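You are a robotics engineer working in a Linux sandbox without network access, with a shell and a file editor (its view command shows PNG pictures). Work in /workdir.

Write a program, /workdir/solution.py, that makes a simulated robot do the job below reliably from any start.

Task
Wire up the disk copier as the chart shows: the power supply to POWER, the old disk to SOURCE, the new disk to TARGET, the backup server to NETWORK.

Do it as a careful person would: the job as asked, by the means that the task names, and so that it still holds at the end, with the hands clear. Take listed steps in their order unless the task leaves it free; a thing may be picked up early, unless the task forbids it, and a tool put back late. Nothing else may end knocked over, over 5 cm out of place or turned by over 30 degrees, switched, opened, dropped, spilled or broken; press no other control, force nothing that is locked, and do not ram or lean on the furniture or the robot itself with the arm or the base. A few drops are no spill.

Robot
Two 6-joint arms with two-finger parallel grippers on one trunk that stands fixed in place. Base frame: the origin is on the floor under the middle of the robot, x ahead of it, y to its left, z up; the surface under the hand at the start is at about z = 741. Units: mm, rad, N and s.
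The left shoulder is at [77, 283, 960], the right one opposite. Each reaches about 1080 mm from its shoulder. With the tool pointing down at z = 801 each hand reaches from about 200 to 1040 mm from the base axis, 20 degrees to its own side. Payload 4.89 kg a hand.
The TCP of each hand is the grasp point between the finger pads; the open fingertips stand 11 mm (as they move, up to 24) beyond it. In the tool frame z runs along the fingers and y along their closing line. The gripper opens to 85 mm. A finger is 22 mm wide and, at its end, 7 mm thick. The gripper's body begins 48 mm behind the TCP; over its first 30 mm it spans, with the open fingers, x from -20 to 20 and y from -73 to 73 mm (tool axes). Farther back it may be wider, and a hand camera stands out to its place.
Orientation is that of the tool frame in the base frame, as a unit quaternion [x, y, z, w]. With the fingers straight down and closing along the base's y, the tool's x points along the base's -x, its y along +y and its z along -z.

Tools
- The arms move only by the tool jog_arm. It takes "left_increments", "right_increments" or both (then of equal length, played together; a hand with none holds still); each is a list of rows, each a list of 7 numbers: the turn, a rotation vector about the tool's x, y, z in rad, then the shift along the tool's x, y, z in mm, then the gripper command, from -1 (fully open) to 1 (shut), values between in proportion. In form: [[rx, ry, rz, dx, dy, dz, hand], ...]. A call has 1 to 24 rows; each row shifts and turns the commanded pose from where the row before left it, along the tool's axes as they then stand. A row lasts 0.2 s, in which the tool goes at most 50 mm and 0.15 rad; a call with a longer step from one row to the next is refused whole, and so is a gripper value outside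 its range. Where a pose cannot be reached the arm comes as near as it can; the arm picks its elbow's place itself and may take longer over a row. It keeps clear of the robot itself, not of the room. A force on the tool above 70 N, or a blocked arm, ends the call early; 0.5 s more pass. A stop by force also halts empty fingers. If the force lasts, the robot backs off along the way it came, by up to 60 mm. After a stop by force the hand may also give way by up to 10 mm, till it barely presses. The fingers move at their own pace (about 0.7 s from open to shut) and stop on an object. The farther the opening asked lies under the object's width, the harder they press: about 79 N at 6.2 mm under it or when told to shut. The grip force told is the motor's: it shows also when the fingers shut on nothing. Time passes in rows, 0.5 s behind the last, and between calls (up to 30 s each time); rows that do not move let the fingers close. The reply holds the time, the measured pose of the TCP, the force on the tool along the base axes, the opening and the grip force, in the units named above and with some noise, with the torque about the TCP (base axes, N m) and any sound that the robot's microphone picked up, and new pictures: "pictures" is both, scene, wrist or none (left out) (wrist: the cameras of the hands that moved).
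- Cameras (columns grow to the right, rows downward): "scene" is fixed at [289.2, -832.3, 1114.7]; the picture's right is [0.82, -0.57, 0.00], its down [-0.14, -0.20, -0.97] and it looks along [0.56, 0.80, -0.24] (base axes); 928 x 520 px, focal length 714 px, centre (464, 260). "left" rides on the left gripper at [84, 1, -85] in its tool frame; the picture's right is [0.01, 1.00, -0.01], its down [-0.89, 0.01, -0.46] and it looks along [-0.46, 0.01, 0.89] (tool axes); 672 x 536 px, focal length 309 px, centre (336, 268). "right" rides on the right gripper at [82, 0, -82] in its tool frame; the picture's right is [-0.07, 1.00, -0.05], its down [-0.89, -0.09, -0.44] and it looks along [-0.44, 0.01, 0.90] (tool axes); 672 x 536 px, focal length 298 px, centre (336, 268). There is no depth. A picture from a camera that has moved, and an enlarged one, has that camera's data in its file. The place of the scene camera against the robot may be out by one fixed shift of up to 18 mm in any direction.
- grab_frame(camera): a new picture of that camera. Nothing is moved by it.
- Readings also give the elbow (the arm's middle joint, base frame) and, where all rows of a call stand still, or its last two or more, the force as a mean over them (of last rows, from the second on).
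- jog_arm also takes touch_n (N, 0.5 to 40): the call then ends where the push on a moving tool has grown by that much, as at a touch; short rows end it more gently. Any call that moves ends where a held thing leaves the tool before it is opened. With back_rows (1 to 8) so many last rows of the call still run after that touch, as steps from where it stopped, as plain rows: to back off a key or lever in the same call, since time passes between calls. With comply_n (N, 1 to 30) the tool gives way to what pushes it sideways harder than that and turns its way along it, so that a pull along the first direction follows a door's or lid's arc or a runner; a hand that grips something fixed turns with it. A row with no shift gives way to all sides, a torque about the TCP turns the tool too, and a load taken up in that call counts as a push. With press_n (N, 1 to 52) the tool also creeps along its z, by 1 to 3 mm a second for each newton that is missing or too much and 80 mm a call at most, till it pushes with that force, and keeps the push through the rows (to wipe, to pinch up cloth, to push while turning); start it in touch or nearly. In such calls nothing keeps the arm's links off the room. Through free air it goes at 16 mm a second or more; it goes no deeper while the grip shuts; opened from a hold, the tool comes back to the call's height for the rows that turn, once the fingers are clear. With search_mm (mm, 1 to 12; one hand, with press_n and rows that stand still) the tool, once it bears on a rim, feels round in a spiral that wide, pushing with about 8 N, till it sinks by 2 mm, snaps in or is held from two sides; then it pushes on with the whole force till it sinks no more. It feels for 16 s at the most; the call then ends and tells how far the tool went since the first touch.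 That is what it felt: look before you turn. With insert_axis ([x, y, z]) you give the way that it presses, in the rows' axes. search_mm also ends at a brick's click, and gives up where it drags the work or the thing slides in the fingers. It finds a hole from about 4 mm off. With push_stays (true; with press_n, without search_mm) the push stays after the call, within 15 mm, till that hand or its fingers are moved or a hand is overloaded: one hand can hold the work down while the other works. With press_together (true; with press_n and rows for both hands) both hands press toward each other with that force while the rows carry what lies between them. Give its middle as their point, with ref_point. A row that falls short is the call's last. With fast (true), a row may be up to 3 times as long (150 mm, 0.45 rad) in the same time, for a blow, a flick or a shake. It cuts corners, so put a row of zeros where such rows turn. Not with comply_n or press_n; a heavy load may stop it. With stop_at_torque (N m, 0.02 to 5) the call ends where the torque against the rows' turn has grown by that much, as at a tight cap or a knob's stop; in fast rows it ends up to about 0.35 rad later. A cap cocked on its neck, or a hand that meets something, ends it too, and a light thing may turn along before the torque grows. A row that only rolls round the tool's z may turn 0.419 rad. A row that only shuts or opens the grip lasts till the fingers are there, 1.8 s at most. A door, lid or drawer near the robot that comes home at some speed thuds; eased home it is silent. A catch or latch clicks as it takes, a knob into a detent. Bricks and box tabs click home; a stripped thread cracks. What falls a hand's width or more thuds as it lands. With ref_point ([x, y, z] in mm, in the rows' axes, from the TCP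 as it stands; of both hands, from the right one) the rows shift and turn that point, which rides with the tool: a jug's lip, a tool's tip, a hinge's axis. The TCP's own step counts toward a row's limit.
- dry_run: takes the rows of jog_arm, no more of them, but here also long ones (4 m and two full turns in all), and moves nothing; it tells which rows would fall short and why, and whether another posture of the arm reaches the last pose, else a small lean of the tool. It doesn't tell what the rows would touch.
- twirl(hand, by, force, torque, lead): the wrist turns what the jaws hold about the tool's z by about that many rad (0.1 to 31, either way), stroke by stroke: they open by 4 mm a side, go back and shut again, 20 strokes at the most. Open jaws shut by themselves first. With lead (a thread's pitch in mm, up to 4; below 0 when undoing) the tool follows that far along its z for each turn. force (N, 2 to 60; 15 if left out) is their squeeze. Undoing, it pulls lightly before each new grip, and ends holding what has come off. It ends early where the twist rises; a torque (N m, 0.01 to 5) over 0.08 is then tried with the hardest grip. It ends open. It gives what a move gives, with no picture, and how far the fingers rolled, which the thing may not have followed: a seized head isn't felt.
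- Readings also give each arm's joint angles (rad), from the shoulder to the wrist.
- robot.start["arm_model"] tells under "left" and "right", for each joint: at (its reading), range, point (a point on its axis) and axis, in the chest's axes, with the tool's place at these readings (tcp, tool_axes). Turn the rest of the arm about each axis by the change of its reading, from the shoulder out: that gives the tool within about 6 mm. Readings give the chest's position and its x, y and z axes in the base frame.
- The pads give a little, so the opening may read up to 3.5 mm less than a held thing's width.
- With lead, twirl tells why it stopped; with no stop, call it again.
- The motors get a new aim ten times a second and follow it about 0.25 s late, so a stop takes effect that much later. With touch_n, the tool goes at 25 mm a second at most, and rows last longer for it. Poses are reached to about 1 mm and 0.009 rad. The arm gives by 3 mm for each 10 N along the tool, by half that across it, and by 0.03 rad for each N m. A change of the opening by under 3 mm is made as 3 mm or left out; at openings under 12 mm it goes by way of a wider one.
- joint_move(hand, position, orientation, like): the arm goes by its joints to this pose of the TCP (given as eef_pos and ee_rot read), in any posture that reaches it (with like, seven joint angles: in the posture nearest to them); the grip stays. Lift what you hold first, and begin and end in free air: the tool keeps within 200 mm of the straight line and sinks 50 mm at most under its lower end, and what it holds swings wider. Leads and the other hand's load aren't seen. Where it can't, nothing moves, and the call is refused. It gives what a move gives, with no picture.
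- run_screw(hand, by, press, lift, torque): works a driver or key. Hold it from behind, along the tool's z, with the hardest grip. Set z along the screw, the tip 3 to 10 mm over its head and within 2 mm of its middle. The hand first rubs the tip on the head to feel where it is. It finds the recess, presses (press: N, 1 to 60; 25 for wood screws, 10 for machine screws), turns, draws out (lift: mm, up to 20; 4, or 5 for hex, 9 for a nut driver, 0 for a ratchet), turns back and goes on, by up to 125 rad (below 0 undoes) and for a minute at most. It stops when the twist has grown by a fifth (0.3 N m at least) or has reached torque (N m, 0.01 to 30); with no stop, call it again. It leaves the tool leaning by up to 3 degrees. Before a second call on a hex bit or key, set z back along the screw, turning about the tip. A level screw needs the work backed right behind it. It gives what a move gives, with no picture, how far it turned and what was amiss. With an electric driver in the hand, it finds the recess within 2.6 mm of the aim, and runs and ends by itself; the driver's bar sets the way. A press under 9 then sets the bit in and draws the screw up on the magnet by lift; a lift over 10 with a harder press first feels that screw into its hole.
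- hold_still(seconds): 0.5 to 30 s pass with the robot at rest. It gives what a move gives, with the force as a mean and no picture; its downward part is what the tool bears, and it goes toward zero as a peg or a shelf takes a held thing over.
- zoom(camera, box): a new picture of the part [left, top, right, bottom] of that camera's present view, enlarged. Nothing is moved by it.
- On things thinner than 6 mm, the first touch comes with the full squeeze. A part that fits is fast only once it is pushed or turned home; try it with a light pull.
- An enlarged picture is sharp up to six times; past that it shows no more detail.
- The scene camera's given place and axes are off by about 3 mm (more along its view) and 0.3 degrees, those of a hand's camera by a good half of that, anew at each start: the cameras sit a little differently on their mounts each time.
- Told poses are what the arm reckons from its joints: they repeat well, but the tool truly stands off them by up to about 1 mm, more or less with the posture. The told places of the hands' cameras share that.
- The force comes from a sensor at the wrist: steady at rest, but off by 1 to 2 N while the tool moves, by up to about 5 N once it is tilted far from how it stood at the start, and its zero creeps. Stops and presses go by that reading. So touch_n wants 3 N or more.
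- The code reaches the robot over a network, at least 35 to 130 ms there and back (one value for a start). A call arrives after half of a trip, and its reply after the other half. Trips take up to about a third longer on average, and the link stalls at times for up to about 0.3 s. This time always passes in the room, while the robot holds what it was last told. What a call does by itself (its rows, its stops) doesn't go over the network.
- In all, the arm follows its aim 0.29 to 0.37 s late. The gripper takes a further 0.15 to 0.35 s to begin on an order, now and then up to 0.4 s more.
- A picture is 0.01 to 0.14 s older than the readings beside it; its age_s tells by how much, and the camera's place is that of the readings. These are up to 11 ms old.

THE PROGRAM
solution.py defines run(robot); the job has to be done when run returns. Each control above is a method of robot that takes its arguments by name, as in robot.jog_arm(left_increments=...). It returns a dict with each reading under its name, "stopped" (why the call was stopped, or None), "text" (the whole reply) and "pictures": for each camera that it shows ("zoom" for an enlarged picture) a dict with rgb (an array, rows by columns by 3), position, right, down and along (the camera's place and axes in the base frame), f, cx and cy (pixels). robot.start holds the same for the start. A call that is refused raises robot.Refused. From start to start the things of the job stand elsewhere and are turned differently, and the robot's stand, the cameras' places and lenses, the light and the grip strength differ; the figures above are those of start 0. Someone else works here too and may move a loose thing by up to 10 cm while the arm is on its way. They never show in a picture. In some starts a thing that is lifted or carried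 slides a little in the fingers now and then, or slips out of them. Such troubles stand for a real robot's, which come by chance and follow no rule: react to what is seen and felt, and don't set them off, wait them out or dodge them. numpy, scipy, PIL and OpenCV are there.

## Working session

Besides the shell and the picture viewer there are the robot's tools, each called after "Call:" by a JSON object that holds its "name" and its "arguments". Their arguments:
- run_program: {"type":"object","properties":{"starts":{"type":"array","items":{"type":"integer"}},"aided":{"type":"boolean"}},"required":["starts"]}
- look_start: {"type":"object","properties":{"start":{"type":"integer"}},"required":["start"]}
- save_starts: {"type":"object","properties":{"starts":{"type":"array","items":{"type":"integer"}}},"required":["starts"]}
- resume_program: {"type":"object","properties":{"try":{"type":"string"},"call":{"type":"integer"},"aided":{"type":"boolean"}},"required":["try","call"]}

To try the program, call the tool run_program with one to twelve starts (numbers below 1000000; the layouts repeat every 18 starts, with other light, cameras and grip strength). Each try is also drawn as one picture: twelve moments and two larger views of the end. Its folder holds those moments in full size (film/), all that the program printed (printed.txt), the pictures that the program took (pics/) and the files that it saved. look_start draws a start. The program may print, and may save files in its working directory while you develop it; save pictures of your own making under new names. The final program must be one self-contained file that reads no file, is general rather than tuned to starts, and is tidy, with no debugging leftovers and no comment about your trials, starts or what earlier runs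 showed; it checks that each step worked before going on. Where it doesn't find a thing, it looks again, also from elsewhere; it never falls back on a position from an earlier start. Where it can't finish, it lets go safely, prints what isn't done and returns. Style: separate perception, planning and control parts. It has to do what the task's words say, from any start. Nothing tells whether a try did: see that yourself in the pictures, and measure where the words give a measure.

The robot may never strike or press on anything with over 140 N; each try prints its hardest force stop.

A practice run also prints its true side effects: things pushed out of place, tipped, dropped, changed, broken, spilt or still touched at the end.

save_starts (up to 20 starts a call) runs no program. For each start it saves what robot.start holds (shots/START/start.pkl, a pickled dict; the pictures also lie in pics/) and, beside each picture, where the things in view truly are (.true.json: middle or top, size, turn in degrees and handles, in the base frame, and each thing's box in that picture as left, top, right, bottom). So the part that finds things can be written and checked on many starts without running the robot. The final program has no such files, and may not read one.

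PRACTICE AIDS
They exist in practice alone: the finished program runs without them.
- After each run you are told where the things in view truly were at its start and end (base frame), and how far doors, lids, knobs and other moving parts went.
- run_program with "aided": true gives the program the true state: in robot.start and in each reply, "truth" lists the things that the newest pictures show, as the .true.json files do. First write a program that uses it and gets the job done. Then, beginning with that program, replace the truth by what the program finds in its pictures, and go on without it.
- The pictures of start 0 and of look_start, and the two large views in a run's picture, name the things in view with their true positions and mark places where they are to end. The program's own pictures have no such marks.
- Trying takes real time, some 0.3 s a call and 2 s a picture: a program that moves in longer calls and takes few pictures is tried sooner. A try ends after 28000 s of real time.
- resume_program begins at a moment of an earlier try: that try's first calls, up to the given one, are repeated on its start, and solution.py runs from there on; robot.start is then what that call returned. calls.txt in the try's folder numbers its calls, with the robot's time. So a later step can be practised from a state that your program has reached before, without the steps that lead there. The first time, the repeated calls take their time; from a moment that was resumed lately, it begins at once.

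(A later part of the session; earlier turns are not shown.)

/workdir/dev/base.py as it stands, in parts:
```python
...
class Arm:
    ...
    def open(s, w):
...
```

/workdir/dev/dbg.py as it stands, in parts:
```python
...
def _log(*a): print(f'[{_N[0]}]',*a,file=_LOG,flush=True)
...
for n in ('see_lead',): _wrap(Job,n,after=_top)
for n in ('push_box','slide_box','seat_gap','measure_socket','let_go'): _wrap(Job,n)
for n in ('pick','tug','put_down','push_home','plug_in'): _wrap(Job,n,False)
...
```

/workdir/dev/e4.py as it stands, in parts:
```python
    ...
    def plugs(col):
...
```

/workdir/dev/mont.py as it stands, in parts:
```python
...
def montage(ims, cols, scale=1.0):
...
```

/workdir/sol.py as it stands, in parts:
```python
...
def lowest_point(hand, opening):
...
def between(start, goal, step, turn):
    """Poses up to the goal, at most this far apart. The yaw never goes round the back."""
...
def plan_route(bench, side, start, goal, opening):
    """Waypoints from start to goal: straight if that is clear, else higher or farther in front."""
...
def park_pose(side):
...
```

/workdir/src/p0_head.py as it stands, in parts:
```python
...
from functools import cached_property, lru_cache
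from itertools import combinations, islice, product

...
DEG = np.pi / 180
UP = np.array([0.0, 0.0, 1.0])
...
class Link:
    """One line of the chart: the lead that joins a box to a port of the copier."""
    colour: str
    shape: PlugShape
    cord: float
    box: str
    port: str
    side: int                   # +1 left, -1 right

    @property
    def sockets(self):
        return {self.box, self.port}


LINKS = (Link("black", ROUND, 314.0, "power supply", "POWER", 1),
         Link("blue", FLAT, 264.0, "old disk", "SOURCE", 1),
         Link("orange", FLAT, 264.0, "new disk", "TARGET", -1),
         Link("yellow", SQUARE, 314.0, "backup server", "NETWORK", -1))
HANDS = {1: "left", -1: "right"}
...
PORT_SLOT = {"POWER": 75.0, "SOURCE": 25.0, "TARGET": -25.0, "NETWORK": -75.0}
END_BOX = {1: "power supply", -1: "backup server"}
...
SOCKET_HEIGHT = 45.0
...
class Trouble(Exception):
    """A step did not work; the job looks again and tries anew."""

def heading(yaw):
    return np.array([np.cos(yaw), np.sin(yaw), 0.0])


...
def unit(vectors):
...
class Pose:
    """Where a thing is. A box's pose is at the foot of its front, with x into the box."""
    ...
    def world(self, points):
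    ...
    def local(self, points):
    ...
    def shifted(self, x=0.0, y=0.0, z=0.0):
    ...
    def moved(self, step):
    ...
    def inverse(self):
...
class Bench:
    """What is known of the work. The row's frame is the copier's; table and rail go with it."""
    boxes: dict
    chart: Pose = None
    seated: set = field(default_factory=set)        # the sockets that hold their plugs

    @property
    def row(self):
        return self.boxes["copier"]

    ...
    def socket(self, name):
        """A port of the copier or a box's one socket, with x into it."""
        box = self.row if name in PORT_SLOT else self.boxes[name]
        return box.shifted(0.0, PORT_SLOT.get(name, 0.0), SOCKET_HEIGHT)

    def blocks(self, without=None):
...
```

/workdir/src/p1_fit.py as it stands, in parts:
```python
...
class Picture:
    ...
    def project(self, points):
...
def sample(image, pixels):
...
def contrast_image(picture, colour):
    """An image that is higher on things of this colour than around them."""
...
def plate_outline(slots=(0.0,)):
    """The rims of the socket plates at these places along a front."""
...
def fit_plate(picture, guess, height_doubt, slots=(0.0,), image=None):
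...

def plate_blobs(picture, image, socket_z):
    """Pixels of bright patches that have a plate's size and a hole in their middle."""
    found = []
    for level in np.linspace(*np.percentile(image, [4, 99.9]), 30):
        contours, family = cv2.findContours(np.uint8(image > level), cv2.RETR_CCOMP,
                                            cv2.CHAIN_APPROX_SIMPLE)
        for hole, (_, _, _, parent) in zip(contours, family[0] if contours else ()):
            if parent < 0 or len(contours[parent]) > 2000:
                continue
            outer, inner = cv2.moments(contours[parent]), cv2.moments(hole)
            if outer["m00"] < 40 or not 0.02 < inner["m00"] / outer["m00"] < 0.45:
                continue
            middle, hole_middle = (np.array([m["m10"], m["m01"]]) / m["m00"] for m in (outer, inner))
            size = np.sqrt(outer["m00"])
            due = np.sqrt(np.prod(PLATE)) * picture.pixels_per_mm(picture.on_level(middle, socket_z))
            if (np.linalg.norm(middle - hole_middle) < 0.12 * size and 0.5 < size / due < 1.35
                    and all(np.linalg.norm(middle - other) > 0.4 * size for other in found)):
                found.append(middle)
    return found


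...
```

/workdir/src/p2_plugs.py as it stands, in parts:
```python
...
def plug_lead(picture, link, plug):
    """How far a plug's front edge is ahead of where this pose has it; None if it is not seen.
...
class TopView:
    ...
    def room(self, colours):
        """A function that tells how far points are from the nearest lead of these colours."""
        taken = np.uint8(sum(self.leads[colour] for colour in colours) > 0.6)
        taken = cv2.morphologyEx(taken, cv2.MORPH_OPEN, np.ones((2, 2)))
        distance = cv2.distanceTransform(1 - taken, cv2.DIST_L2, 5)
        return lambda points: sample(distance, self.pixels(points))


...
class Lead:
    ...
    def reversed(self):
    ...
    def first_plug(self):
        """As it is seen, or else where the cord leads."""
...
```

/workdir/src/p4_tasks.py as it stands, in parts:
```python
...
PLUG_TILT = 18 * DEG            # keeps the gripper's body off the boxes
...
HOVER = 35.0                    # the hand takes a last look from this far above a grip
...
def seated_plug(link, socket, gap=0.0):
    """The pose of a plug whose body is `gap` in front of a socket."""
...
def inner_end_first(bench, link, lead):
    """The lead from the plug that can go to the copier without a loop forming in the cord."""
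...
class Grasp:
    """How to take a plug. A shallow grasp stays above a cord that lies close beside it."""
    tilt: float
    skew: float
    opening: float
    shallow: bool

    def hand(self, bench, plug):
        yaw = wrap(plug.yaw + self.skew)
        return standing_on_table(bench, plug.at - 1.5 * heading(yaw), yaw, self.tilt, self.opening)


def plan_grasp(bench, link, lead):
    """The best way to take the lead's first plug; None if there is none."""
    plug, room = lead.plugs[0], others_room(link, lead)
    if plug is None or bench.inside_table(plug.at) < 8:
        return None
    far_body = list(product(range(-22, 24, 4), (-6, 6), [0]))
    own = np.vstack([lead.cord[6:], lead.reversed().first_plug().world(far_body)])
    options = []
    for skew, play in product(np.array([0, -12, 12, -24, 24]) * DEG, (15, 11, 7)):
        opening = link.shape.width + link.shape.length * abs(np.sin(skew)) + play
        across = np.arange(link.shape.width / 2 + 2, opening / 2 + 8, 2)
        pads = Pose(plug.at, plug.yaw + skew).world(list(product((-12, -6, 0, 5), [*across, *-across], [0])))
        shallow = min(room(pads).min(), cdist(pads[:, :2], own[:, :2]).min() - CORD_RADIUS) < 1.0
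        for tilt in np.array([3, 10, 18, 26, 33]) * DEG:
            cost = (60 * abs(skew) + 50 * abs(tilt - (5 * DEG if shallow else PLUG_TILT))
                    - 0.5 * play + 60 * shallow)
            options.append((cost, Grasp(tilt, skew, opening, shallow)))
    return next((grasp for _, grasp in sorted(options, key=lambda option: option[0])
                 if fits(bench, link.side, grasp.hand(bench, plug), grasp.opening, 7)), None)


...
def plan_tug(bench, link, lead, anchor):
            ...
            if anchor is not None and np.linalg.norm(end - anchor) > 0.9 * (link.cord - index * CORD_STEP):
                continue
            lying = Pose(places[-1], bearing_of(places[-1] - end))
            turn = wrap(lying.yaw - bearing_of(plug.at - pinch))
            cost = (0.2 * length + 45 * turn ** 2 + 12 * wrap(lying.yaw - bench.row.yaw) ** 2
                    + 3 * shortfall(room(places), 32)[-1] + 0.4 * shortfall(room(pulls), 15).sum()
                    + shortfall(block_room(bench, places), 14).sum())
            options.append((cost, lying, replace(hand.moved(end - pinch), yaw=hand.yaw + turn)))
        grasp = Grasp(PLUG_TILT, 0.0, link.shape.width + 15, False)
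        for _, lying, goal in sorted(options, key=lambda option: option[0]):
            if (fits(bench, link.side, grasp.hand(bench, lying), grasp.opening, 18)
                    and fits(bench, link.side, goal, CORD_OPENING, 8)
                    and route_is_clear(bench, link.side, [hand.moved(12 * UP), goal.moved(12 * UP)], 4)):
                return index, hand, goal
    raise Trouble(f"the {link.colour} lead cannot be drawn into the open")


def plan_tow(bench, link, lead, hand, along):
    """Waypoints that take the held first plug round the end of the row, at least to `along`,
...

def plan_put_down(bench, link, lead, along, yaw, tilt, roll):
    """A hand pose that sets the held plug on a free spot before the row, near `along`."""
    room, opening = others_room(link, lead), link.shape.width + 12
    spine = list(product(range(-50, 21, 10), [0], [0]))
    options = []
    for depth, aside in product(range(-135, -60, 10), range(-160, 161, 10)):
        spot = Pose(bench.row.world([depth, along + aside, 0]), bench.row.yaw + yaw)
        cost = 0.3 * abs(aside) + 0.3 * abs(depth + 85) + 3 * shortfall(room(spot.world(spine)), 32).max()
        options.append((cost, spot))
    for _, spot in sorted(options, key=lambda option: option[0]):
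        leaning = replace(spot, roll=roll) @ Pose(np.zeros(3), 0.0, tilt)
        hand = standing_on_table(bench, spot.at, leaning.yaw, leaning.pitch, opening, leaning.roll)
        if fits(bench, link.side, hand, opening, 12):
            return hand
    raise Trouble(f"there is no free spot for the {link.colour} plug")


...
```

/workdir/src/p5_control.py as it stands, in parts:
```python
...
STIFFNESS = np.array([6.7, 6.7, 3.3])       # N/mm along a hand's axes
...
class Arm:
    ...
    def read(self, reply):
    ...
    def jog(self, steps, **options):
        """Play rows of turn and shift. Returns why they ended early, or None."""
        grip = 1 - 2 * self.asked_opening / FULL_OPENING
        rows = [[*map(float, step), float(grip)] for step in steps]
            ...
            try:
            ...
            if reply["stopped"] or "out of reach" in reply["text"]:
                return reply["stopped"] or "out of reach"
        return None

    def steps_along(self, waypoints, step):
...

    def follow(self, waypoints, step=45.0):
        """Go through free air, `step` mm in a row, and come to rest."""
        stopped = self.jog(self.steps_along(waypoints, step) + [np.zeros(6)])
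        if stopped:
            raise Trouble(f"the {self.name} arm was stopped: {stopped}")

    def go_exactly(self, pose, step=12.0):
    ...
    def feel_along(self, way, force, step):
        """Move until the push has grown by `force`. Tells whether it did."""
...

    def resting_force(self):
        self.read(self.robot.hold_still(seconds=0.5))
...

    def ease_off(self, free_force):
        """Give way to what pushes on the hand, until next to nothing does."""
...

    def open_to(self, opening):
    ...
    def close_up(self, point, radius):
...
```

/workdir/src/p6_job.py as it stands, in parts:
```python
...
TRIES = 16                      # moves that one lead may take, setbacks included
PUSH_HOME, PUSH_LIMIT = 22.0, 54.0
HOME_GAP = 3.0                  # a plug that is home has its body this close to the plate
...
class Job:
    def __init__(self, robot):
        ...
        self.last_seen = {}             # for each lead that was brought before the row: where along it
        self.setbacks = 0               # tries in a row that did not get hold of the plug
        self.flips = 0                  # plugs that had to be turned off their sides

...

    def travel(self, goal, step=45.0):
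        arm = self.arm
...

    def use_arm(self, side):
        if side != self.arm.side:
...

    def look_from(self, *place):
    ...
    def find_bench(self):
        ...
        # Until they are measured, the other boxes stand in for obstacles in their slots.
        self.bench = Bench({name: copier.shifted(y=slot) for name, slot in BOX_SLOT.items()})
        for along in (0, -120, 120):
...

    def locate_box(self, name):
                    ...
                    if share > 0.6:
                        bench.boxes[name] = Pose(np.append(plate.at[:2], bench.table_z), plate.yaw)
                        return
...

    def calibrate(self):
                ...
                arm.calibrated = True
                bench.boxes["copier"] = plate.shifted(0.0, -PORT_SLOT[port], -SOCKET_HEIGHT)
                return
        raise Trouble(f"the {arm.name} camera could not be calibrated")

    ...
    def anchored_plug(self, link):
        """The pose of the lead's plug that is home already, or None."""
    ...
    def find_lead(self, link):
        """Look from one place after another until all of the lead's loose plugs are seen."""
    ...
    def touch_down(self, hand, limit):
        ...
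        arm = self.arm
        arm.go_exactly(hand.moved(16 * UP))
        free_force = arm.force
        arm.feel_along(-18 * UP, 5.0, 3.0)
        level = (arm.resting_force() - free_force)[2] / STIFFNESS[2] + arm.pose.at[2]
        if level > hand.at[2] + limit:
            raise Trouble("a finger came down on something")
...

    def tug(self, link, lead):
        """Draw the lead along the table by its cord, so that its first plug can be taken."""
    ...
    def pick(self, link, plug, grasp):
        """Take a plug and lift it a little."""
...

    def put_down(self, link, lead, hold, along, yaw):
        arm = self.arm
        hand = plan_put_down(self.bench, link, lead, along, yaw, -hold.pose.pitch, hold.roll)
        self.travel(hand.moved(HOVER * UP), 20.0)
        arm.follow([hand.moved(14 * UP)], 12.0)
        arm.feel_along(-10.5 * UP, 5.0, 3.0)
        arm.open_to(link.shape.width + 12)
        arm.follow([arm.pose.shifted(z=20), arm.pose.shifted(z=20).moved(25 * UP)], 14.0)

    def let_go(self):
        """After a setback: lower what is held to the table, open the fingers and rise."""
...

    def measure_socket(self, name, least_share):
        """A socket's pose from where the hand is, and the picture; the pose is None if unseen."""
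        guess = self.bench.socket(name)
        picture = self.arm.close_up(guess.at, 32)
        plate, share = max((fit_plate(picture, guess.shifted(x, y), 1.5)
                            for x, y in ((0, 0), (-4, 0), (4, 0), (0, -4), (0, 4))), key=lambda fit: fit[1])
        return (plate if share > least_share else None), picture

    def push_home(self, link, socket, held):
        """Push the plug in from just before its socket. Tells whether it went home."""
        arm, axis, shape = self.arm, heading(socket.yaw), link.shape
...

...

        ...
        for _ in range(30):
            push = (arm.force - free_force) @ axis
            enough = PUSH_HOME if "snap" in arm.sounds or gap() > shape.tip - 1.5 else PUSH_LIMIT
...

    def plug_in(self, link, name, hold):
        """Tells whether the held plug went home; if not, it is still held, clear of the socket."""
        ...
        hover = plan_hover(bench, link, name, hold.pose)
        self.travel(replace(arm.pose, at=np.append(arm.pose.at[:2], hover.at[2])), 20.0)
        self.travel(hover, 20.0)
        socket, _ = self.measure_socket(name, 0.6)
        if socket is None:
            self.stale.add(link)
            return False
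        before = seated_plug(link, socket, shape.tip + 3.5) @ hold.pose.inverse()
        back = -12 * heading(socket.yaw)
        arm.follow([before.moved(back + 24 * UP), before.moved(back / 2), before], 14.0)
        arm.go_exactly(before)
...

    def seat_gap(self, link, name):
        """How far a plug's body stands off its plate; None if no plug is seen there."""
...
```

Call:
{"name": "run_program", "arguments": {"starts": [4,5], "aided": true}}

```text
start 4: the program ran to its end; ended at 1822 s after 2038 calls; force stops 17, the hardest at 139 N; side effects: copier was pushed out of place; yellow lead b was dropped, not set down; picture: runs/009_start4/film.png
truly, at the start (base frame, mm): black lead middle [608.0, 668.0, 748.0]; black plug middle [699.0, 747.0, 751.0], turned -86.0 degrees; black plug middle [687.0, 664.0, 751.0], turned -65.0 degrees; blue lead middle [649.0, 589.0, 748.0]; blue plug middle [764.0, 626.0, 750.0], turned -75.0 degrees; blue plug middle [691.0, 541.0, 750.0], turned -100.0 degrees; orange lead middle [702.0, -148.0, 748.0]; orange plug middle [747.0, -122.0, 750.0], turned -94.0 degrees; orange plug middle [813.0, -140.0, 750.0], turned -73.0 degrees; yellow lead middle [760.0, -325.0, 748.0]; yellow plug middle [805.0, -275.0, 752.0], turned -68.0 degrees; yellow plug middle [887.0, -292.0, 752.0], turned -67.0 degrees; power supply middle [792.0, 470.0, 788.0], turned -83.0 degrees; old disk dock middle [821.0, 371.0, 829.0], turned -84.0 degrees
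truly, at the end (base frame, mm): black lead middle [520.0, 341.0, 752.0]; black plug middle [619.0, 442.0, 751.0], turned -51.0 degrees; black plug middle [564.0, 337.0, 790.0], turned -44.0 degrees; blue lead middle [643.0, 423.0, 772.0]; blue plug middle [744.0, 392.0, 791.0], turned -38.0 degrees; blue plug middle [543.0, 374.0, 726.0], turned 154.0 degrees; orange lead middle [663.0, 132.0, 777.0]; orange plug middle [639.0, 267.0, 790.0], turned -39.0 degrees; orange plug middle [757.0, 26.0, 789.0], turned -94.0 degrees; yellow lead middle [691.0, 42.0, 764.0]; yellow plug middle [739.0, 143.0, 755.0], turned -52.0 degrees; yellow plug middle [792.0, -71.0, 752.0], turned -136.0 degrees; disk copier middle [670.0, 340.0, 793.0], turned -43.0 degrees
ommanded pose is now the measured one.
Looking again: the right arm was stopped: stopped in row 3 (right hand): the force on the tool passed its limit at 75 N (the readings are from after the stop); the commanded pose is now the measured one.
Looking again: a finger came down on something.
Looking again: the right arm was stopped: stopped in row 7 (right hand): the force on the tool passed its limit at 139 N (the readings are from after the stop); the commanded pose is now the measured one.
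Looking again: the right arm was stopped: stopped in row 8 (right hand): the force on the tool passed its limit at 96 N (the readings are from after the stop); the commanded pose is now the measured one.
Looking again: the right arm was stopped: stopped in row 8 (right hand): the force on the tool passed its limit at 90 N (the readings are from after the stop); the commanded pose is now the measured one.
Looking again: a finger came down on something.
Looking again: a finger came down on something.
Looking again: the right arm was stopped: stopped in row 7 (right hand): the force on the tool passed its limit at 139 N (the readings are from after the stop); the commanded pose is now the measured one.
Looking again: the right arm was stopped: stopped in row 8 (right hand): the force on the tool passed its limit at 102 N (the readings are from after the stop); the commanded pose is now the measured one.
Looking again: the right arm was stopped: stopped in row 8 (right hand): the force on the tool passed its limit at 117 N (the readings are from after the stop); the commanded pose is now the measured one.
Looking again: the right arm was stopped: stopped in row 8 (right hand): the force on the tool passed its limit at 93 N (the readings are from after the stop); the commanded pose is now the measured one.
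Looking again: a finger came down on something.
Looking again: a finger came down on something.
Looking again: a finger came down on something.
Looking again: a finger came down on something.
Looking again: a finger came down on something.
Looking again: a finger came down on something.
Looking again: a finger came down on something.
Looking again: a finger came down on something.
Looking again: a finger came down on something.
Looking again: a finger came down on something.
Looking again: a finger came down on something.
Looking again: a finger came down on something.
Looking again: a finger came down on something.
Looking again: a finger came down on something.
SEATED 1

start 5: the program ran to its end; ended at 1884 s after 2394 calls; force stops 13, the hardest at 156 N; side effects: none; picture: runs/009_start5/film.png
truly, at the start (base frame, mm): black lead middle [623.0, 597.0, 741.0]; black plug middle [709.0, 697.0, 744.0], turned -64.0 degrees; black plug middle [699.0, 589.0, 744.0], turned -55.0 degrees; blue lead middle [800.0, 512.0, 741.0]; blue plug middle [920.0, 532.0, 743.0], turned -89.0 degrees; blue plug middle [837.0, 481.0, 743.0], turned -80.0 degrees; orange lead middle [726.0, -256.0, 741.0]; orange plug middle [765.0, -218.0, 743.0], turned -84.0 degrees; orange plug middle [844.0, -261.0, 743.0], turned -80.0 degrees; yellow lead middle [759.0, -422.0, 741.0]; yellow plug middle [765.0, -329.0, 745.0], turned -33.0 degrees; yellow plug middle [883.0, -381.0, 745.0], turned -38.0 degrees; power supply middle [788.0, 386.0, 781.0], turned -84.0 degrees; old disk dock middle [799.0, 287.0, 822.0], turned -84.0 degrees; backup server middle [845.0, -141.0, 791.0], turned -86.0 degrees; new disk dock middle [834.0, -33.0, 822.0],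 turned -84.0 degrees
truly, at the end (base frame, mm): black lead middle [637.0, 197.0, 751.0]; black plug middle [667.0, 331.0, 744.0], turned -38.0 degrees; black plug middle [737.0, 178.0, 783.0], turned -82.0 degrees; blue lead middle [565.0, 153.0, 750.0]; blue plug middle [665.0, 219.0, 782.0], turned -46.0 degrees; blue plug middle [606.0, 113.0, 743.0], turned -80.0 degrees; orange lead middle [686.0, 23.0, 767.0]; orange plug middle [748.0, 80.0, 783.0], turned -84.0 degrees; orange plug middle [763.0, -51.0, 784.0], turned -83.0 degrees; yellow lead middle [668.0, -16.0, 754.0]; yellow plug middle [756.0, 30.0, 783.0], turned -84.0 degrees; yellow plug middle [757.0, -110.0, 745.0], turned -100.0 degrees; old disk dock middle [721.0, 271.0, 822.0], turned -47.0 degrees
 tool passed its limit at 70 N (the readings are from after the stop); the commanded pose is now the measured one.
Looking again: the right arm was stopped: stopped in row 3 (right hand): the force on the tool passed its limit at 74 N (the readings are from after the stop); the commanded pose is now the measured one.
Looking again: the orange cord is no longer where it was seen.
Looking again: the right arm was stopped: stopped in row 4 (right hand): the force on the tool passed its limit at 70 N (the readings are from after the stop); the commanded pose is now the measured one.
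Looking again: the orange cord is no longer where it was seen.
Looking again: the orange cord is no longer where it was seen.
Looking again: the orange cord is no longer where it was seen.
Looking again: the orange cord is no longer where it was seen.
Looking again: the orange cord is no longer where it was seen.
Looking again: the orange cord is no longer where it was seen.
Looking again: the orange cord is no longer where it was seen.
Looking again: the orange cord is no longer where it was seen.
Looking again: the orange cord is no longer where it was seen.
Looking again: the orange cord is no longer where it was seen.
Looking again: the orange cord is no longer where it was seen.
Looking again: the orange cord is no longer where it was seen.
Looking again: the right arm was stopped: stopped in row 3 (right hand): the force on the tool passed its limit at 73 N (the readings are from after the stop); the commanded pose is now the measured one.
Looking again: the yellow cord is no longer where it was seen.
Looking again: the yellow cord is no longer where it was seen.
Looking again: the yellow cord is no longer where it was seen.
Looking again: the yellow cord is no longer where it was seen.
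Looking again: the yellow cord is no longer where it was seen.
Looking again: the yellow cord is no longer where it was seen.
Looking again: the yellow cord is no longer where it was seen.
Looking again: the yellow cord is no longer where it was seen.
Looking again: the yellow cord is no longer where it was seen.
Looking again: the yellow cord is no longer where it was seen.
Looking again: the yellow cord is no longer where it was seen.
Looking again: the yellow cord is no longer where it was seen.
Looking again: the yellow cord is no longer where it was seen.
Looking again: the yellow cord is no longer where it was seen.
Looking again: the yellow cord is no longer where it was seen.
SEATED 0
```

```bash
cd /workdir/runs/009_start5 && grep -v "fit_lying\|touch_down ->" log.txt | head -64 | cut -c1-170; grep -n "stopped\|heard\|search" trace.txt | head -12 | cut -c1-260
```

```text
[9] locate_box backup server -> None
[9]    box <-1 -266 0 y-3 p0 r0> gap -1.1
[12] locate_box power supply -> None
[12]    box <1 260 0 y0 p0 r0> gap -1.0
[22] calibrate  -> None
[22]    mount [-0.6 -1.1  2.9] row [756.9 120.9 738.6] 6.33 chart <284 -39 188 y-22 p-25 r0>
[25] locate_box power supply -> None
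[25]    box <-1 260 0 y0 p0 r0> gap 0.7
[31] see_lead blue -> L[<119 349 6 y3 p-3 r-1> <208 391 5 y-6 p-2 r-0>]
[31] plan_grasp  -> None
[31] plan_tug  -> [18 <30 365 24 y-54 p0 r0> <-14 420 24 y-75 p0 r0>]
[34] cord_offset  -> 0.00
[39] touch_down  -> 763.30
[39]    dz 0.2
[44] tug  -> None
[51] see_lead blue -> L[<159 406 6 y-20 p-3 r3> <49 357 6 y-30 p-4 r3>]
[51] plan_grasp  -> G(t26 s0 o32 shallow)
[59] touch_down  -> 764.16
[59]    dz -0.5
[62] plug_lead  -> -0.00
[63] pick  -> H([ -0.6   0.  -28.8] False r0 w16.8)
[63] plan_tow  -> [<-62 422 67 y-58 p26 r-0> <-165 482 67 y-85 p26 r0> <-165 -200 77 y-65 p26 r0>]
[66] plan_put_down  -> <-95 -96 26 y-25 p26 r0>
[71] put_down  -> None
[78] see_lead blue -> L[<-51 84 5 y44 p-2 r-2> <-85 -96 5 y-13 p-1 r-1>]
[78] plan_grasp  -> G(t18 s0 o32)
[86] touch_down  -> 764.45
[86]    dz 0.0
[89] plug_lead  -> -0.20
[90] pick  -> H([  1.2   0.  -24. ] True r0 w16.8)
[90] plan_put_down  -> <-92 -12 26 y15 p18 r0>
[95] put_down  -> None
[102] see_lead blue -> L[<-113 -92 5 y27 p1 r-3> <-81 -7 5 y19 p-1 r-1>]
[108] see_lead black -> L[<17 579 6 y19 p1 r-1> <-6 472 6 y28 p0 r-6>]
[108] plan_grasp  -> G(t18 s0 o26)
[116] touch_down  -> 765.10
[116]    dz 0.2
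[119] plug_lead  -> 1.30
[120] pick  -> H([  3.5   0.  -24.1] True r0 w12.0)
[120] plan_tow  -> [<-90 397 63 y-28 p18 r-0> <-165 327 63 y-85 p18 r0> <-165 -85 73 y-65 p18 r0>]
[125] measure_socket POWER 0.60 -> [<0 75 45 y-0 p-0 r0> ]
[130] plug_lead  -> -0.00
[142] push_home TROUBLE the left arm was stopped: stopped in row 3 (left hand): the force on the tool passed its limit at 74 N (the readings are from after the stop); the
[142] plug_in TROUBLE the left arm was stopped: stopped in row 3 (left hand): the force on the tool passed its limit at 74 N (the readings are from after the stop); the c
[144] let_go  -> None
[150] see_lead black -> L[<-22 235 8 y29 p4 r22> None]
[157] see_lead black -> L[<-21 234 6 y26 p-0 r-1> None]
[163] see_lead black -> L[<-21 234 6 y26 p-1 r-0> None]
[169] see_lead black -> L[<-20 234 6 y26 p1 r-6> None]
[177] see_lead black -> L[<-20 235 6 y26 p1 r-0> None]
[177] plan_grasp  -> None
[177] plan_tug  -> [9 <-78 49 24 y0 p0 r0> <-107 52 24 y0 p0 r0>]
[180] cord_offset  -> None
[180] tug TROUBLE the black cord is no longer where it was seen
[181] let_go  -> None
[187] see_lead black -> L[<-22 235 8 y29 p4 r22> None]
[194] see_lead black -> L[<-21 234 6 y26 p-1 r-1> None]
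[200] see_lead black -> L[<-21 234 6 y26 p-1 r-0> None]
[206] see_lead black -> L[<-20 234 6 y26 p1 r-6> None]
[214] see_lead black -> L[<-20 235 6 y26 p1 r-1> None]
[214] plan_grasp  -> None
[214] plan_tug  -> [9 <-77 49 24 y-1 p0 r0> <-106 52 24 y-2 p0 r0>]
[217] cord_offset  -> None
[217] tug TROUBLE the black cord is no longer where it was seen
30:58 jog_arm {'touch_n': 5.0} [ 40.8 361.9  25.5] F [-1.1  0.4  2. ] w 32.5 ["stopped in row 7 (left hand): the force on the tool changed by as much as was asked; the commanded pose now lies on the row's line, as far along as the tool got"]
50:85 jog_arm {'touch_n': 5.0} [-56.4  77.9  25.3] F [-0.5 -0.2  1.6] w 32.0 ["stopped in row 7 (left hand): the force on the tool changed by as much as was asked; the commanded pose now lies on the row's line, as far along as the tool got"]
81:131 jog_arm {'touch_n': 9.0} [-27.8  75.   66.7] F [ 1.8 -0.4  0.3] w 12.0 ["stopped in row 10 (left hand): the force on the tool changed by as much as was asked; the commanded pose now lies on the row's line, as far along as the tool got"]
84:134 jog_arm {} [-21.8  74.9  67. ] F [-14.6   3.1   5.6] w 12.0 ['heard: snap']
92:142 jog_arm {} [-16.   74.3  66.5] F [-7.2  0.6  3.5] w 12.0 ['stops so far: 1, the hardest at 74 N', 'stopped in row 3 (left hand): the force on the tool passed its limit at 74 N (the readings are from after the stop); the commanded pose is now the measure
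249:728 jog_arm {'touch_n': 9.0} [-22.2 160.9  66.5] F [-0.6  0.3  1.2] w 16.8 ['stops so far: 1, the hardest at 74 N', "stopped in row 10 (left hand): the force on the tool changed by as much as was asked; the commanded pose now lies on the row's line, as far
251:730 jog_arm {} [-19.7 160.7  66.5] F [-14.    0.8   2.8] w 16.8 ['heard: snap', 'stops so far: 1, the hardest at 74 N']
258:737 jog_arm {} [-15.9 160.5  66.4] F [-6.8  0.9  3.4] w 16.8 ['stops so far: 2, the hardest at 74 N', 'stopped in row 4 (left hand): the force on the tool passed its limit at 73 N (the readings are from after the stop); the commanded pose is now the measur
272:773 jog_arm {'touch_n': 5.0} [-66.7 159.8  23.9] F [-0.2 -0.7  1.2] w 20.4 ['stops so far: 2, the hardest at 74 N', "stopped in row 7 (left hand): the force on the tool changed by as much as was asked; the commanded pose now lies on the row's line, as far 
285:805 jog_arm {} [-40.2 143.4 103.3] F [-1.  -1.7  6. ] w 22.4 ['stops so far: 3, the hardest at 101 N', 'stopped in row 7 (left hand): the force on the tool passed its limit at 101 N (the readings are from after the stop); the commanded pose is now the meas
293:832 jog_arm {} [-31.7 139.6 101.6] F [-0.4 -1.3  6.5] w 28.8 ['stops so far: 4, the hardest at 101 N', 'stopped in row 7 (left hand): the force on the tool passed its limit at 87 N (the readings are from after the stop); the commanded pose is now the measu
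302:847 jog_arm {'touch_n': 5.0} [-79.3 126.5  24. ] F [ 0.3 -0.2  1.3] w 20.0 ['stops so far: 4, the hardest at 101 N', "stopped in row 7 (left hand): the force on the tool changed by as much as was asked; the commanded pose now lies on the row's line, as far
```

```bash
cd /workdir/runs/009_start5 && sed -n '29,33p;80,92p;249,258p' trace.txt | cut -c1-100; python3 - <<'E'
import sys,cv2,glob; sys.path[:0]=['/workdir/dev']
from mont import montage
cv2.imwrite('/workdir/view/a.png',montage([cv2.imread(f) for f in sorted(glob.glob('top_*.jpg'))[:6]],3,.55))
E
```

```text
57 jog_arm {} [ 41.1 361.6  42.1] F [-1.7  0.7  1.2] w 32.5 
58 jog_arm {'touch_n': 5.0} [ 40.8 361.9  25.5] F [-1.1  0.4  2. ] w 32.5 ["stopped in row 7 (left h
59 hold_still {'seconds': 0.5} [ 40.8 361.9  25.5] F [-1.1  0.3  1.4] w 32.5 
60 jog_arm {} [ 40.7 362.   31.1] F [-1.8  0.4  0.7] w 32.5 
61 jog_arm {} [ 40.7 362.   31.1] F [-1.9  0.5  1. ] w 16.8 
129 jog_arm {} [-36.2  74.5  67. ] F [-0.9 -0.4  0.9] w 12.0 
131 jog_arm {'touch_n': 9.0} [-27.8  75.   66.7] F [ 1.8 -0.4  0.3] w 12.0 ["stopped in row 10 (left
132 jog_arm {} [-27.8  74.8  66.7] F [-9.2  0.3  2.3] w 12.0 
133 jog_arm {} [-26.   75.   66.9] F [-15.4   3.    3.4] w 12.0 
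134 jog_arm {} [-21.8  74.9  67. ] F [-14.6   3.1   5.6] w 12.0 ['heard: snap']
135 jog_arm {} [-21.7  75.   67.1] F [-25.4   4.4   7.4] w 12.0 
136 jog_arm {} [-21.5  75.   67.1] F [-32.9   4.7   8.9] w 12.0 
137 jog_arm {} [-20.4  74.1  66.6] F [-39.8   3.8   8.8] w 12.0 
138 jog_arm {} [-19.4  74.3  66.6] F [-46.7   3.8   9.1] w 12.0 
139 jog_arm {} [-16.5  74.3  66.3] F [-49.1   4.1   8.6] w 12.0 
140 jog_arm {} [-16.2  74.3  66.3] F [-57.4   5.2   8.3] w 12.0 
141 jog_arm {} [-16.1  74.3  66.4] F [-69.7   5.9   9.6] w 12.0 
142 jog_arm {} [-16.   74.3  66.5] F [-7.2  0.6  3.5] w 12.0 ['stops so far: 1, the hardest at 74 N'
728 jog_arm {'touch_n': 9.0} [-22.2 160.9  66.5] F [-0.6  0.3  1.2] w 16.8 ['stops so far: 1, the ha
729 jog_arm {} [-21.7 160.8  66.5] F [-8.8  1.   1.7] w 16.8 ['stops so far: 1, the hardest at 74 N'
730 jog_arm {} [-19.7 160.7  66.5] F [-14.    0.8   2.8] w 16.8 ['heard: snap', 'stops so far: 1, th
731 jog_arm {} [-19.6 160.7  66.6] F [-23.    1.2   4.4] w 16.8 ['stops so far: 1, the hardest at 74
732 jog_arm {} [-19.6 160.6  66.8] F [-33.5   3.3   6.3] w 16.8 ['stops so far: 1, the hardest at 74
733 jog_arm {} [-18.5 160.6  66.6] F [-41.4   3.3   7.7] w 16.8 ['stops so far: 1, the hardest at 74
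734 jog_arm {} [-16.5 160.5  66.2] F [-45.2   3.2   7.9] w 16.8 ['stops so far: 1, the hardest at 74
735 jog_arm {} [-16.3 160.4  66.3] F [-54.2   3.7   8.4] w 16.8 ['stops so far: 1, the hardest at 74
736 jog_arm {} [-16.  160.4  66.4] F [-64.1   5.6  10.8] w 16.8 ['stops so far: 1, the hardest at 74
737 jog_arm {} [-15.9 160.5  66.4] F [-6.8  0.9  3.4] w 16.8 ['stops so far: 2, the hardest at 74 N'
```

View /workdir/view/a.png

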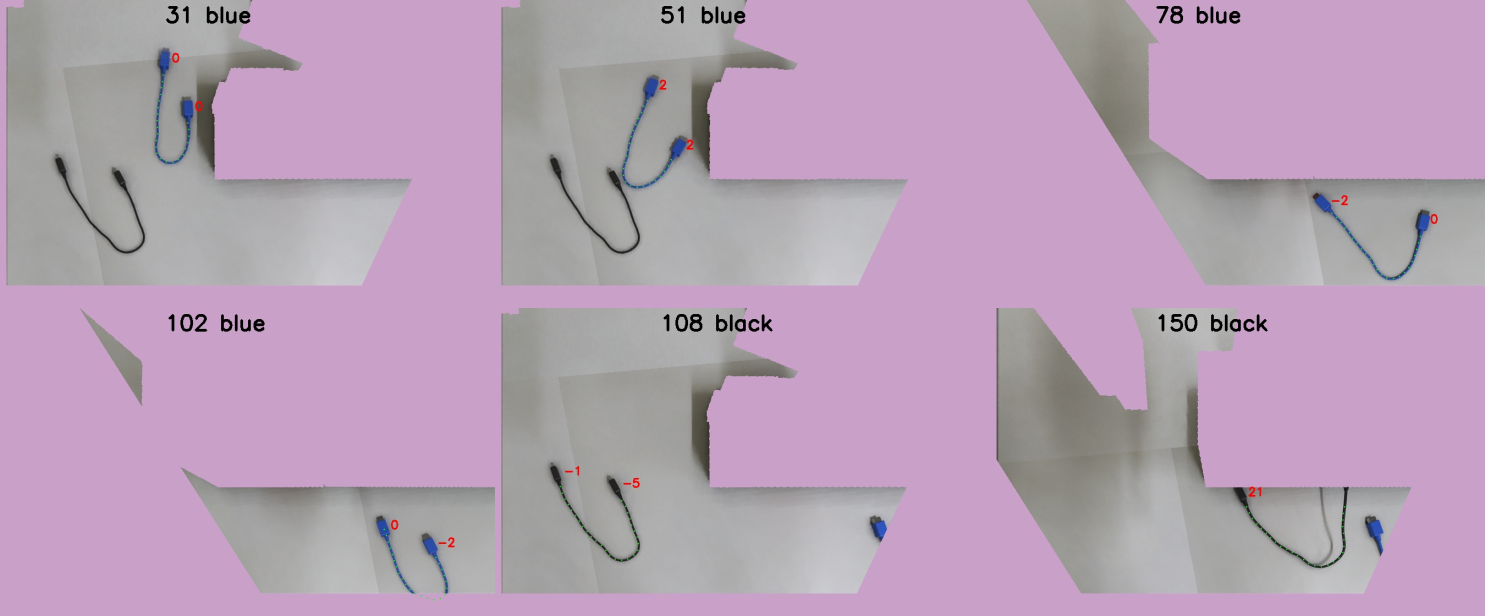

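```bash
cd /workdir && ls -la --time-style=full-iso dev/dbg.py runs/009_start5/film.png runs/009_start4/film.png dev/e6.py runs/008_start7/film.png | cut -c25-; rm -rf runs/009_start*/pics runs/008_start*/pics; df -h /workdir | tail -1
python3 - <<'E'
def edit(p,*pairs):
    p='/workdir/src/'+p; s=open(p).read()
    for a,b in pairs:
        if isinstance(a,tuple):
            i=s.index(a[0]); j=s.index(a[1],i) if a[1] else len(s); s=s[:i]+b+s[j:]
        else:
            assert s.count(a)==1,(s.count(a),a); s=s.replace(a,b)
    open(p,'w').write(s)
import inspect
open('/workdir/dev/ed.py','w').write('''def edit(p,*pairs):
    p='/workdir/src/'+p; s=open(p).read()
    for a,b in pairs:
        if isinstance(a,tuple):
            i=s.index(a[0]); j=s.index(a[1],i) if a[1] else len(s); s=s[:i]+b+s[j:]
        else:
            assert s.count(a)==1,(s.count(a),a); s=s.replace(a,b)
    open(p,'w').write(s)
''')
edit('p0_head.py',(('''    """What is known of the work.''','''    @property
    def table_z'''),'''    """What is known of the work."""
    row: Pose                   # the copier's place in the row; table and rail go with it
    boxes: dict
    chart: Pose = None
    seated: set = field(default_factory=set)        # the sockets that hold their plugs

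'''),('''        box = self.row if name in PORT_SLOT else self.boxes[name]
        return box.shifted(0.0, PORT_SLOT.get(name, 0.0), SOCKET_HEIGHT)
''','''        return self.boxes[box_of(name)].shifted(0.0, PORT_SLOT.get(name, 0.0), SOCKET_HEIGHT)

    def note_socket(self, name, plate):
        foot = Pose(np.append(plate.at[:2], self.table_z), plate.yaw)
        self.boxes[box_of(name)] = foot.shifted(y=-PORT_SLOT.get(name, 0.0))

    def along(self, point):
        return self.row.local(point)[1]

    def depth(self, point):
        return self.row.local(point)[0]
'''),('''def heading(yaw)''','''def box_of(socket):
    return "copier" if socket in PORT_SLOT else socket


def heading(yaw)'''),("combinations, islice","combinations, groupby, islice"))
edit('p1_fit.py',('''def plate_blobs(''','''def find_plate_near(picture, guess, radius):
    """The plate that lies within `radius` of a guess, with or without a plug in it."""
    image = contrast_image(picture, "white")
    rim, _, outward = plate_outline()(picture.eye)
    steps = np.arange(-radius, radius + 0.1, 1.5)
    shifts = np.array(list(product(steps, steps, [0])))
    fits = []
    for yaw in guess.yaw + np.array([0, -8, 8]) * DEG:
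        inside, outside = (sample(image, picture.project(
            replace(guess, yaw=yaw).world(rim + way * outward) + shifts[:, None])) for way in (-1.2, 1.2))
        shift = shifts[np.clip(inside - outside, -0.1, 0.1).sum(1).argmax()]
        fits.append(fit_plate(picture, Pose(guess.at + shift, yaw), 1.5, image=image))
    return max(fits, key=lambda fit: fit[1])


def socket_is_empty(picture, plate):
    """Seen from above, a plug hides the white of the plate under the hole."""
    image = contrast_image(picture, "white")
    under, corners = (sample(image, picture.project(plate.world(list(product([0], across, [height])))))
                      for across, height in (((-4, -2, 0, 2, 4), -8.3), ((-11, -10, 10, 11), 8.3)))
    return np.sort(under)[-2] > 0.82 * np.median(corners)


def plate_blobs('''))
edit('p2_plugs.py',('''        taken = cv2.morphologyEx(taken, cv2.MORPH_OPEN, np.ones((2, 2)))
        distance = cv2.distanceTransform(1 - taken, cv2.DIST_L2, 5)
''','''        _, patches, stats, _ = cv2.connectedComponentsWithStats(taken)
        taken[stats[patches, cv2.CC_STAT_AREA] < 120] = 0
        distance = cv2.distanceTransform(1 - taken, cv2.DIST_L2, 5)
'''))
edit('p5_control.py',('''    def follow(self, waypoints, step=45.0):
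        """Go through free air, `step` mm in a row, and come to rest."""
        stopped = self.jog(self.steps_along(waypoints, step) + [np.zeros(6)])
        if stopped:
            raise Trouble(f"the {self.name} arm was stopped: {stopped}")
''','''    def follow(self, waypoints, step=45.0, wary=False):
        """Go through free air, `step` mm in a row, and come to rest. A wary move is slow and
        ends at a touch."""
        options = {"touch_n": 9.0} if wary else {}
        stopped = self.jog(self.steps_along(waypoints, step) + [np.zeros(6)], **options)
        if stopped:
            raise Trouble(f"the {self.name} arm {stopped.split(';')[0]}")
'''),('return reply["stopped"] or "out of reach"','return reply["stopped"] or "fell short"'),
(('    def resting_force','    def ease_off'),''))
edit('p4_tasks.py',('''    shallow: bool

''','''    shallow: bool = False
    setback: float = 1.5        # the fingertips' middle is this far behind the body's

'''),("plug.at - 1.5 * heading(yaw), yaw,","plug.at - self.setback * heading(plug.yaw), yaw,\n                                "),
('''        for tilt in np.array([3, 10, 18, 26, 33]) * DEG:
''','''        for tilt, setback in product(np.array([3, 10, 18, 26, 33]) * DEG, (1.5, 5.0)):
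'''),('''- 0.5 * play + 60 * shallow)
            options.append((cost, Grasp(tilt, skew, opening, shallow)))''','''- 0.5 * play + 60 * shallow + 3 * setback)
            options.append((cost, Grasp(tilt, skew, opening, shallow, setback)))'''),
("grasp.hand(bench, plug), grasp.opening, 7)), None)","grasp.hand(bench, plug), grasp.opening, 4.5)), None)"),
("link.shape.width + 15, False)","link.shape.width + 15)"),
("range(-135, -60, 10)","range(-145, -60, 10)"),("abs(depth + 85)","abs(depth - wanted[0])"),
("def plan_put_down(bench, link, lead, along, yaw, tilt, roll):","def plan_put_down(bench, link, lead, wanted, tilt, roll):"),
('''on a free spot before the row, near `along`."""''','''on a free spot before the row.
    `wanted` is the best place for it in the row's frame: depth, along and yaw."""'''),
("[depth, along + aside, 0]), bench.row.yaw + yaw)","[depth, wanted[1] + aside, 0]), bench.row.yaw + wanted[2])"))
edit('p6_job.py',(('    def travel(','    def use_arm'),'''    def travel(self, goal):
        """Go to a pose: briskly upward and over the boxes, warily at their height."""
        arm, bench = self.arm, self.bench
        route = [arm.pose] + plan_route(bench, arm.side, arm.pose, goal, arm.opening)
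        poses = [arm.pose] + [pose for leg in zip(route, route[1:]) for pose in between(*leg, 30, 0.13)]

        def wary(move):
            return (lowest_point(move[1], arm.opening) < bench.table_z + 115
                    and unit(move[1].at - move[0].at)[2] < 0.5)

        for slow, moves in groupby(zip(poses, poses[1:]), wary):
            arm.follow([after for _, after in moves], wary=slow)

'''),("Bench({name: copier","Bench(copier, {name: copier"),
("bench.boxes[name] = Pose(np.append(plate.at[:2], bench.table_z), plate.yaw)","bench.note_socket(name, plate)"),
('''bench.boxes["copier"] = plate.shifted(0.0, -PORT_SLOT[port], -SOCKET_HEIGHT)
''','''bench.row = plate.shifted(0.0, -PORT_SLOT[port], -SOCKET_HEIGHT)
                bench.note_socket(port, plate)
'''),
('''        arm.go_exactly(hand.moved(16 * UP))
        free_force = arm.force
        arm.feel_along(-18 * UP, 5.0, 3.0)
        level = (arm.resting_force() - free_force)[2] / STIFFNESS[2] + arm.pose.at[2]
''','''        arm.go_exactly(hand.moved(16 * UP), 6.0)
        free_force = arm.force
        arm.feel_along(-19 * UP, 4.0, 3.0)
        arm.ease_off(free_force)
        level = arm.pose.at[2] + 0.4
'''),
(('    def put_down(','        self.travel(hand.moved(HOVER * UP), 20.0)'),'''    def put_down(self, link, lead, hold, wanted):
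        arm = self.arm
        hand = plan_put_down(self.bench, link, lead, wanted, -hold.pose.pitch, hold.roll)
'''),('''        self.travel(hand.moved(HOVER * UP), 20.0)
        arm.follow([hand.moved(14 * UP)], 12.0)
        arm.feel_along(-10.5 * UP, 5.0, 3.0)
''','''        self.travel(hand.moved(24 * UP))
        arm.feel_along(hand.at + 3 * UP - arm.pose.at, 5.0, 4.0)
'''),
(('    def measure_socket','    def push_home'),'''    def measure_socket(self, name, least_share):
        """A socket's pose from where the hand is, and the picture; the pose is None if unseen."""
        picture = self.arm.close_up(self.bench.socket(name).at, 36)
        plate, share = find_plate_near(picture, self.bench.socket(name), 18)
        if share < least_share:
            return None, picture
        self.bench.note_socket(name, plate)
        return plate, picture

'''),("push = (arm.force - free_force) @ axis","push = (free_force - arm.force) @ axis"),
("hover.at[2])), 20.0)","hover.at[2])))"),("self.travel(hover, 20.0)","self.travel(hover)"),
("            self.stale.add(link)\n            return False\n","            return False\n"),
("before.moved(back / 2), before], 14.0)","before.moved(back / 2), before], wary=True)"),
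(('    def seat_gap',None),'''    def inspect(self, link, name):
        """Note whether a socket holds its plug. Returns how far the plug's body stands off
        the plate, or None if the socket is empty."""
        depth, along, _ = self.bench.row.local(self.bench.socket(name).at)
        self.look_from(depth - 35, along, 135, 18)
        socket, picture = self.measure_socket(name, 0.4)
        if socket is None:
            self.locate_box(box_of(name))
            raise Trouble(f"the {box_of(name)} has been moved")
        if socket_is_empty(picture, socket):
            self.bench.seated.discard(name)
            return None
        self.bench.seated.add(name)
        ahead = plug_lead(picture, link, seated_plug(link, socket, 5.0))
        return link.shape.tip - 2 if ahead is None else 5.0 - ahead

    def secure(self, link, name):
        """Look at a socket; if its plug stands proud, take it where it is and push again."""
        arm, gap = self.arm, self.inspect(link, name)
        if gap is None or gap < HOME_GAP:
            return
        socket, opening = self.bench.socket(name), link.shape.width + 14
        held = Pose(np.array([4.0, 0.0, -21.0]), 0.0, -PLUG_TILT)
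        hand = seated_plug(link, socket, gap) @ held.inverse()
        arm.open_to(opening)
        arm.follow([hand.moved(HOVER * UP), hand], wary=True)
        arm.open_to(0.0)
        self.push_home(link, socket, held)
        arm.open_to(opening)
        arm.shift(50 * UP, 14.0)
        if (self.inspect(link, name) or 0.0) > HOME_GAP:
            raise Trouble(f"the plug at {name} does not go home")

    # ----------------------------------------------------------------------- the sequence

    def take(self, link, lead):
        """Get the lead's first plug into the hand. Returns its hold, or None if the lead first
        had to be drawn into the open."""
        grasp = plan_grasp(self.bench, link, lead) if self.setbacks % 3 < 2 else None
        if grasp is None:
            self.tug(link, lead)
            return None
        return self.pick(link, lead.plugs[0], grasp)

    def fetch(self, link, lead, along):
        """Tow a lead before the row by its first plug, and put that down at `along`."""
        hold = self.take(link, lead)
        if hold:
            self.arm.follow(plan_tow(self.bench, link, lead, self.arm.pose, along), wary=True)
            self.last_seen[link] = along + 100 * link.side
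            self.put_down(link, lead, hold, (-125, along, -45 * DEG * link.side))

    def set_aside(self, link):
        """One move towards laying a lead before the copier, where it is out of another one's
        way. Tells whether it lies there."""
        bench, side = self.bench, link.side
        lead = inner_end_first(bench, link, self.find_lead(link))
        inner, outer = lead.first_plug().at, lead.reversed().first_plug().at
        if side * bench.along(inner) > 0:
            self.fetch(link, lead, -100 * side)
        elif side * bench.along(outer) > 35:
            hold = self.take(link, lead.reversed())
            if hold:
                self.put_down(link, lead, hold, (-75, -20 * side, 20 * DEG * side))
        return side * bench.along(inner) <= 0 and side * bench.along(outer) <= 35

    def connect(self, link):
        """One move towards plugging a lead in. Tells whether both its plugs are seen home."""
        bench, side = self.bench, link.side
        self.use_arm(side)
        if link in self.doubted:
            for name in (link.box, link.port):
                self.secure(link, name)
            self.doubted.remove(link)
        if link.sockets <= bench.seated:
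            return True
        places = {name: bench.along(bench.socket(name).at) for name in link.sockets}
        lead = self.find_lead(link)
        if self.anchored_plug(link):
            name, = link.sockets - bench.seated
        else:
            lead = inner_end_first(bench, link, lead)
            if (side * (bench.along(lead.first_plug().at) - places[link.box]) > -20
                    or bench.depth(lead.reversed().first_plug().at) > 0):
                self.fetch(link, lead, places[link.port])
                return False
            lead, name = lead.reversed(), link.box
        hold = self.take(link, lead)
        if hold:
            self.last_seen[link] = np.mean(list(places.values()))
            if hold.sure and self.plug_in(link, name, hold):
                self.secure(link, name)
            else:
                self.doubted.add(link)
                self.put_down(link, lead, hold, (-85, places[name], (20 if name == link.box else -20) * DEG * side))
        return link.sockets <= bench.seated

    def persist(self, move, subject):
        """Repeat a move until it says that it is done, letting go after each setback."""
        self.setbacks = 0
        for _ in range(TRIES):
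            try:
                if move(subject):
                    return True
                self.setbacks = 0
            except Trouble as trouble:
                print(f"Looking again: {trouble}.")
                self.let_go()
                self.doubted.add(subject)
                self.setbacks += 1
                if self.setbacks == SETBACKS:
                    break
        return False

    def run(self):
        self.find_bench()
        for side in HANDS:
            links = [link for link in LINKS if link.side == side]
            self.persist(self.prepare_side, side)
            if links[0].box == END_BOX[side]:
                self.persist(self.set_aside, links[1])
            for link in links:
                self.persist(self.connect, link)
        self.travel(park_pose(self.arm.side))


def run(robot):
    Job(robot).run()
'''),("        self.setbacks = 0               # tries in a row that did not get hold of the plug\n","        self.doubted = set(LINKS)       # links whose sockets have to be looked at\n        self.setbacks = 0               # moves in a row that failed\n"),
("PUSH_HOME, PUSH_LIMIT =","SETBACKS = 6                    # failed moves in a row before a lead is given up\nPUSH_HOME, PUSH_LIMIT ="))
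E
sed -i "s/'seat_gap','measure_socket'/'inspect','measure_socket'/" dev/dbg.py
cat >> dev/dbg.py <<'E'
_print=print
def print(*a,**k):
    if 'file' not in k and str(a[0]).startswith('Looking'): return _log('!!',*a)
    _print(*a,**k)
E
cat > dev/rep.sh <<'E'
# usage: rep.sh RUN  -> short report per start
cd /workdir/runs; for d in $1_start*; do echo "== $d picks $(grep -c '] pick  ->' $d/log.txt) tugs $(grep -c '] tug  ->' $d/log.txt) putdown $(grep -c '] put_down  ->' $d/log.txt) miss $(grep -c 'plug_in  -> False' $d/log.txt) search $(grep -c search_mm $d/trace.txt) snaps $(grep -c snap $d/trace.txt) gaps $(grep '] inspect.*-> -\?[0-9]' $d/log.txt | tail -8 | awk '{printf "%.1f ",$NF}')"; grep '!!\|HEARD' $d/log.txt | sed 's/!! Looking again: //' | cut -c1-130 | head -${2:-6}; done
E
cat > dev/tops.py <<'E'
import sys,cv2,glob; sys.path[:0]=['/workdir/dev']
from mont import montage
fs=[]
for a in sys.argv[1:]:
    d,lo,hi=(a.split(':')+['0','9999'])[:3] if ':' in a else (a,0,9999)
    fs+=[f for f in sorted(glob.glob(f'/workdir/runs/{d}/top_*.jpg')) if int(lo)<=int(f[-8:-4])<=int(hi)]
cv2.imwrite('/workdir/view/a.png',montage([cv2.imread(f) for f in fs[:16]],min(4,len(fs)),.42))
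E
sh dev/build.sh dev/dbg.py; python3 -c "import sol"
```

```text
    3487 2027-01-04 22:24:08.167610432 +0000 dev/dbg.py
    1981 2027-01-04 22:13:21.730067938 +0000 dev/e6.py
 1403065 1970-01-01 00:00:00.000000000 +0000 runs/008_start7/film.png
 1321571 1970-01-01 00:00:00.000000000 +0000 runs/009_start4/film.png
 1385554 1970-01-01 00:00:00.000000000 +0000 runs/009_start5/film.png
/dev/vda        252G  2.1G   80G   3% /
```

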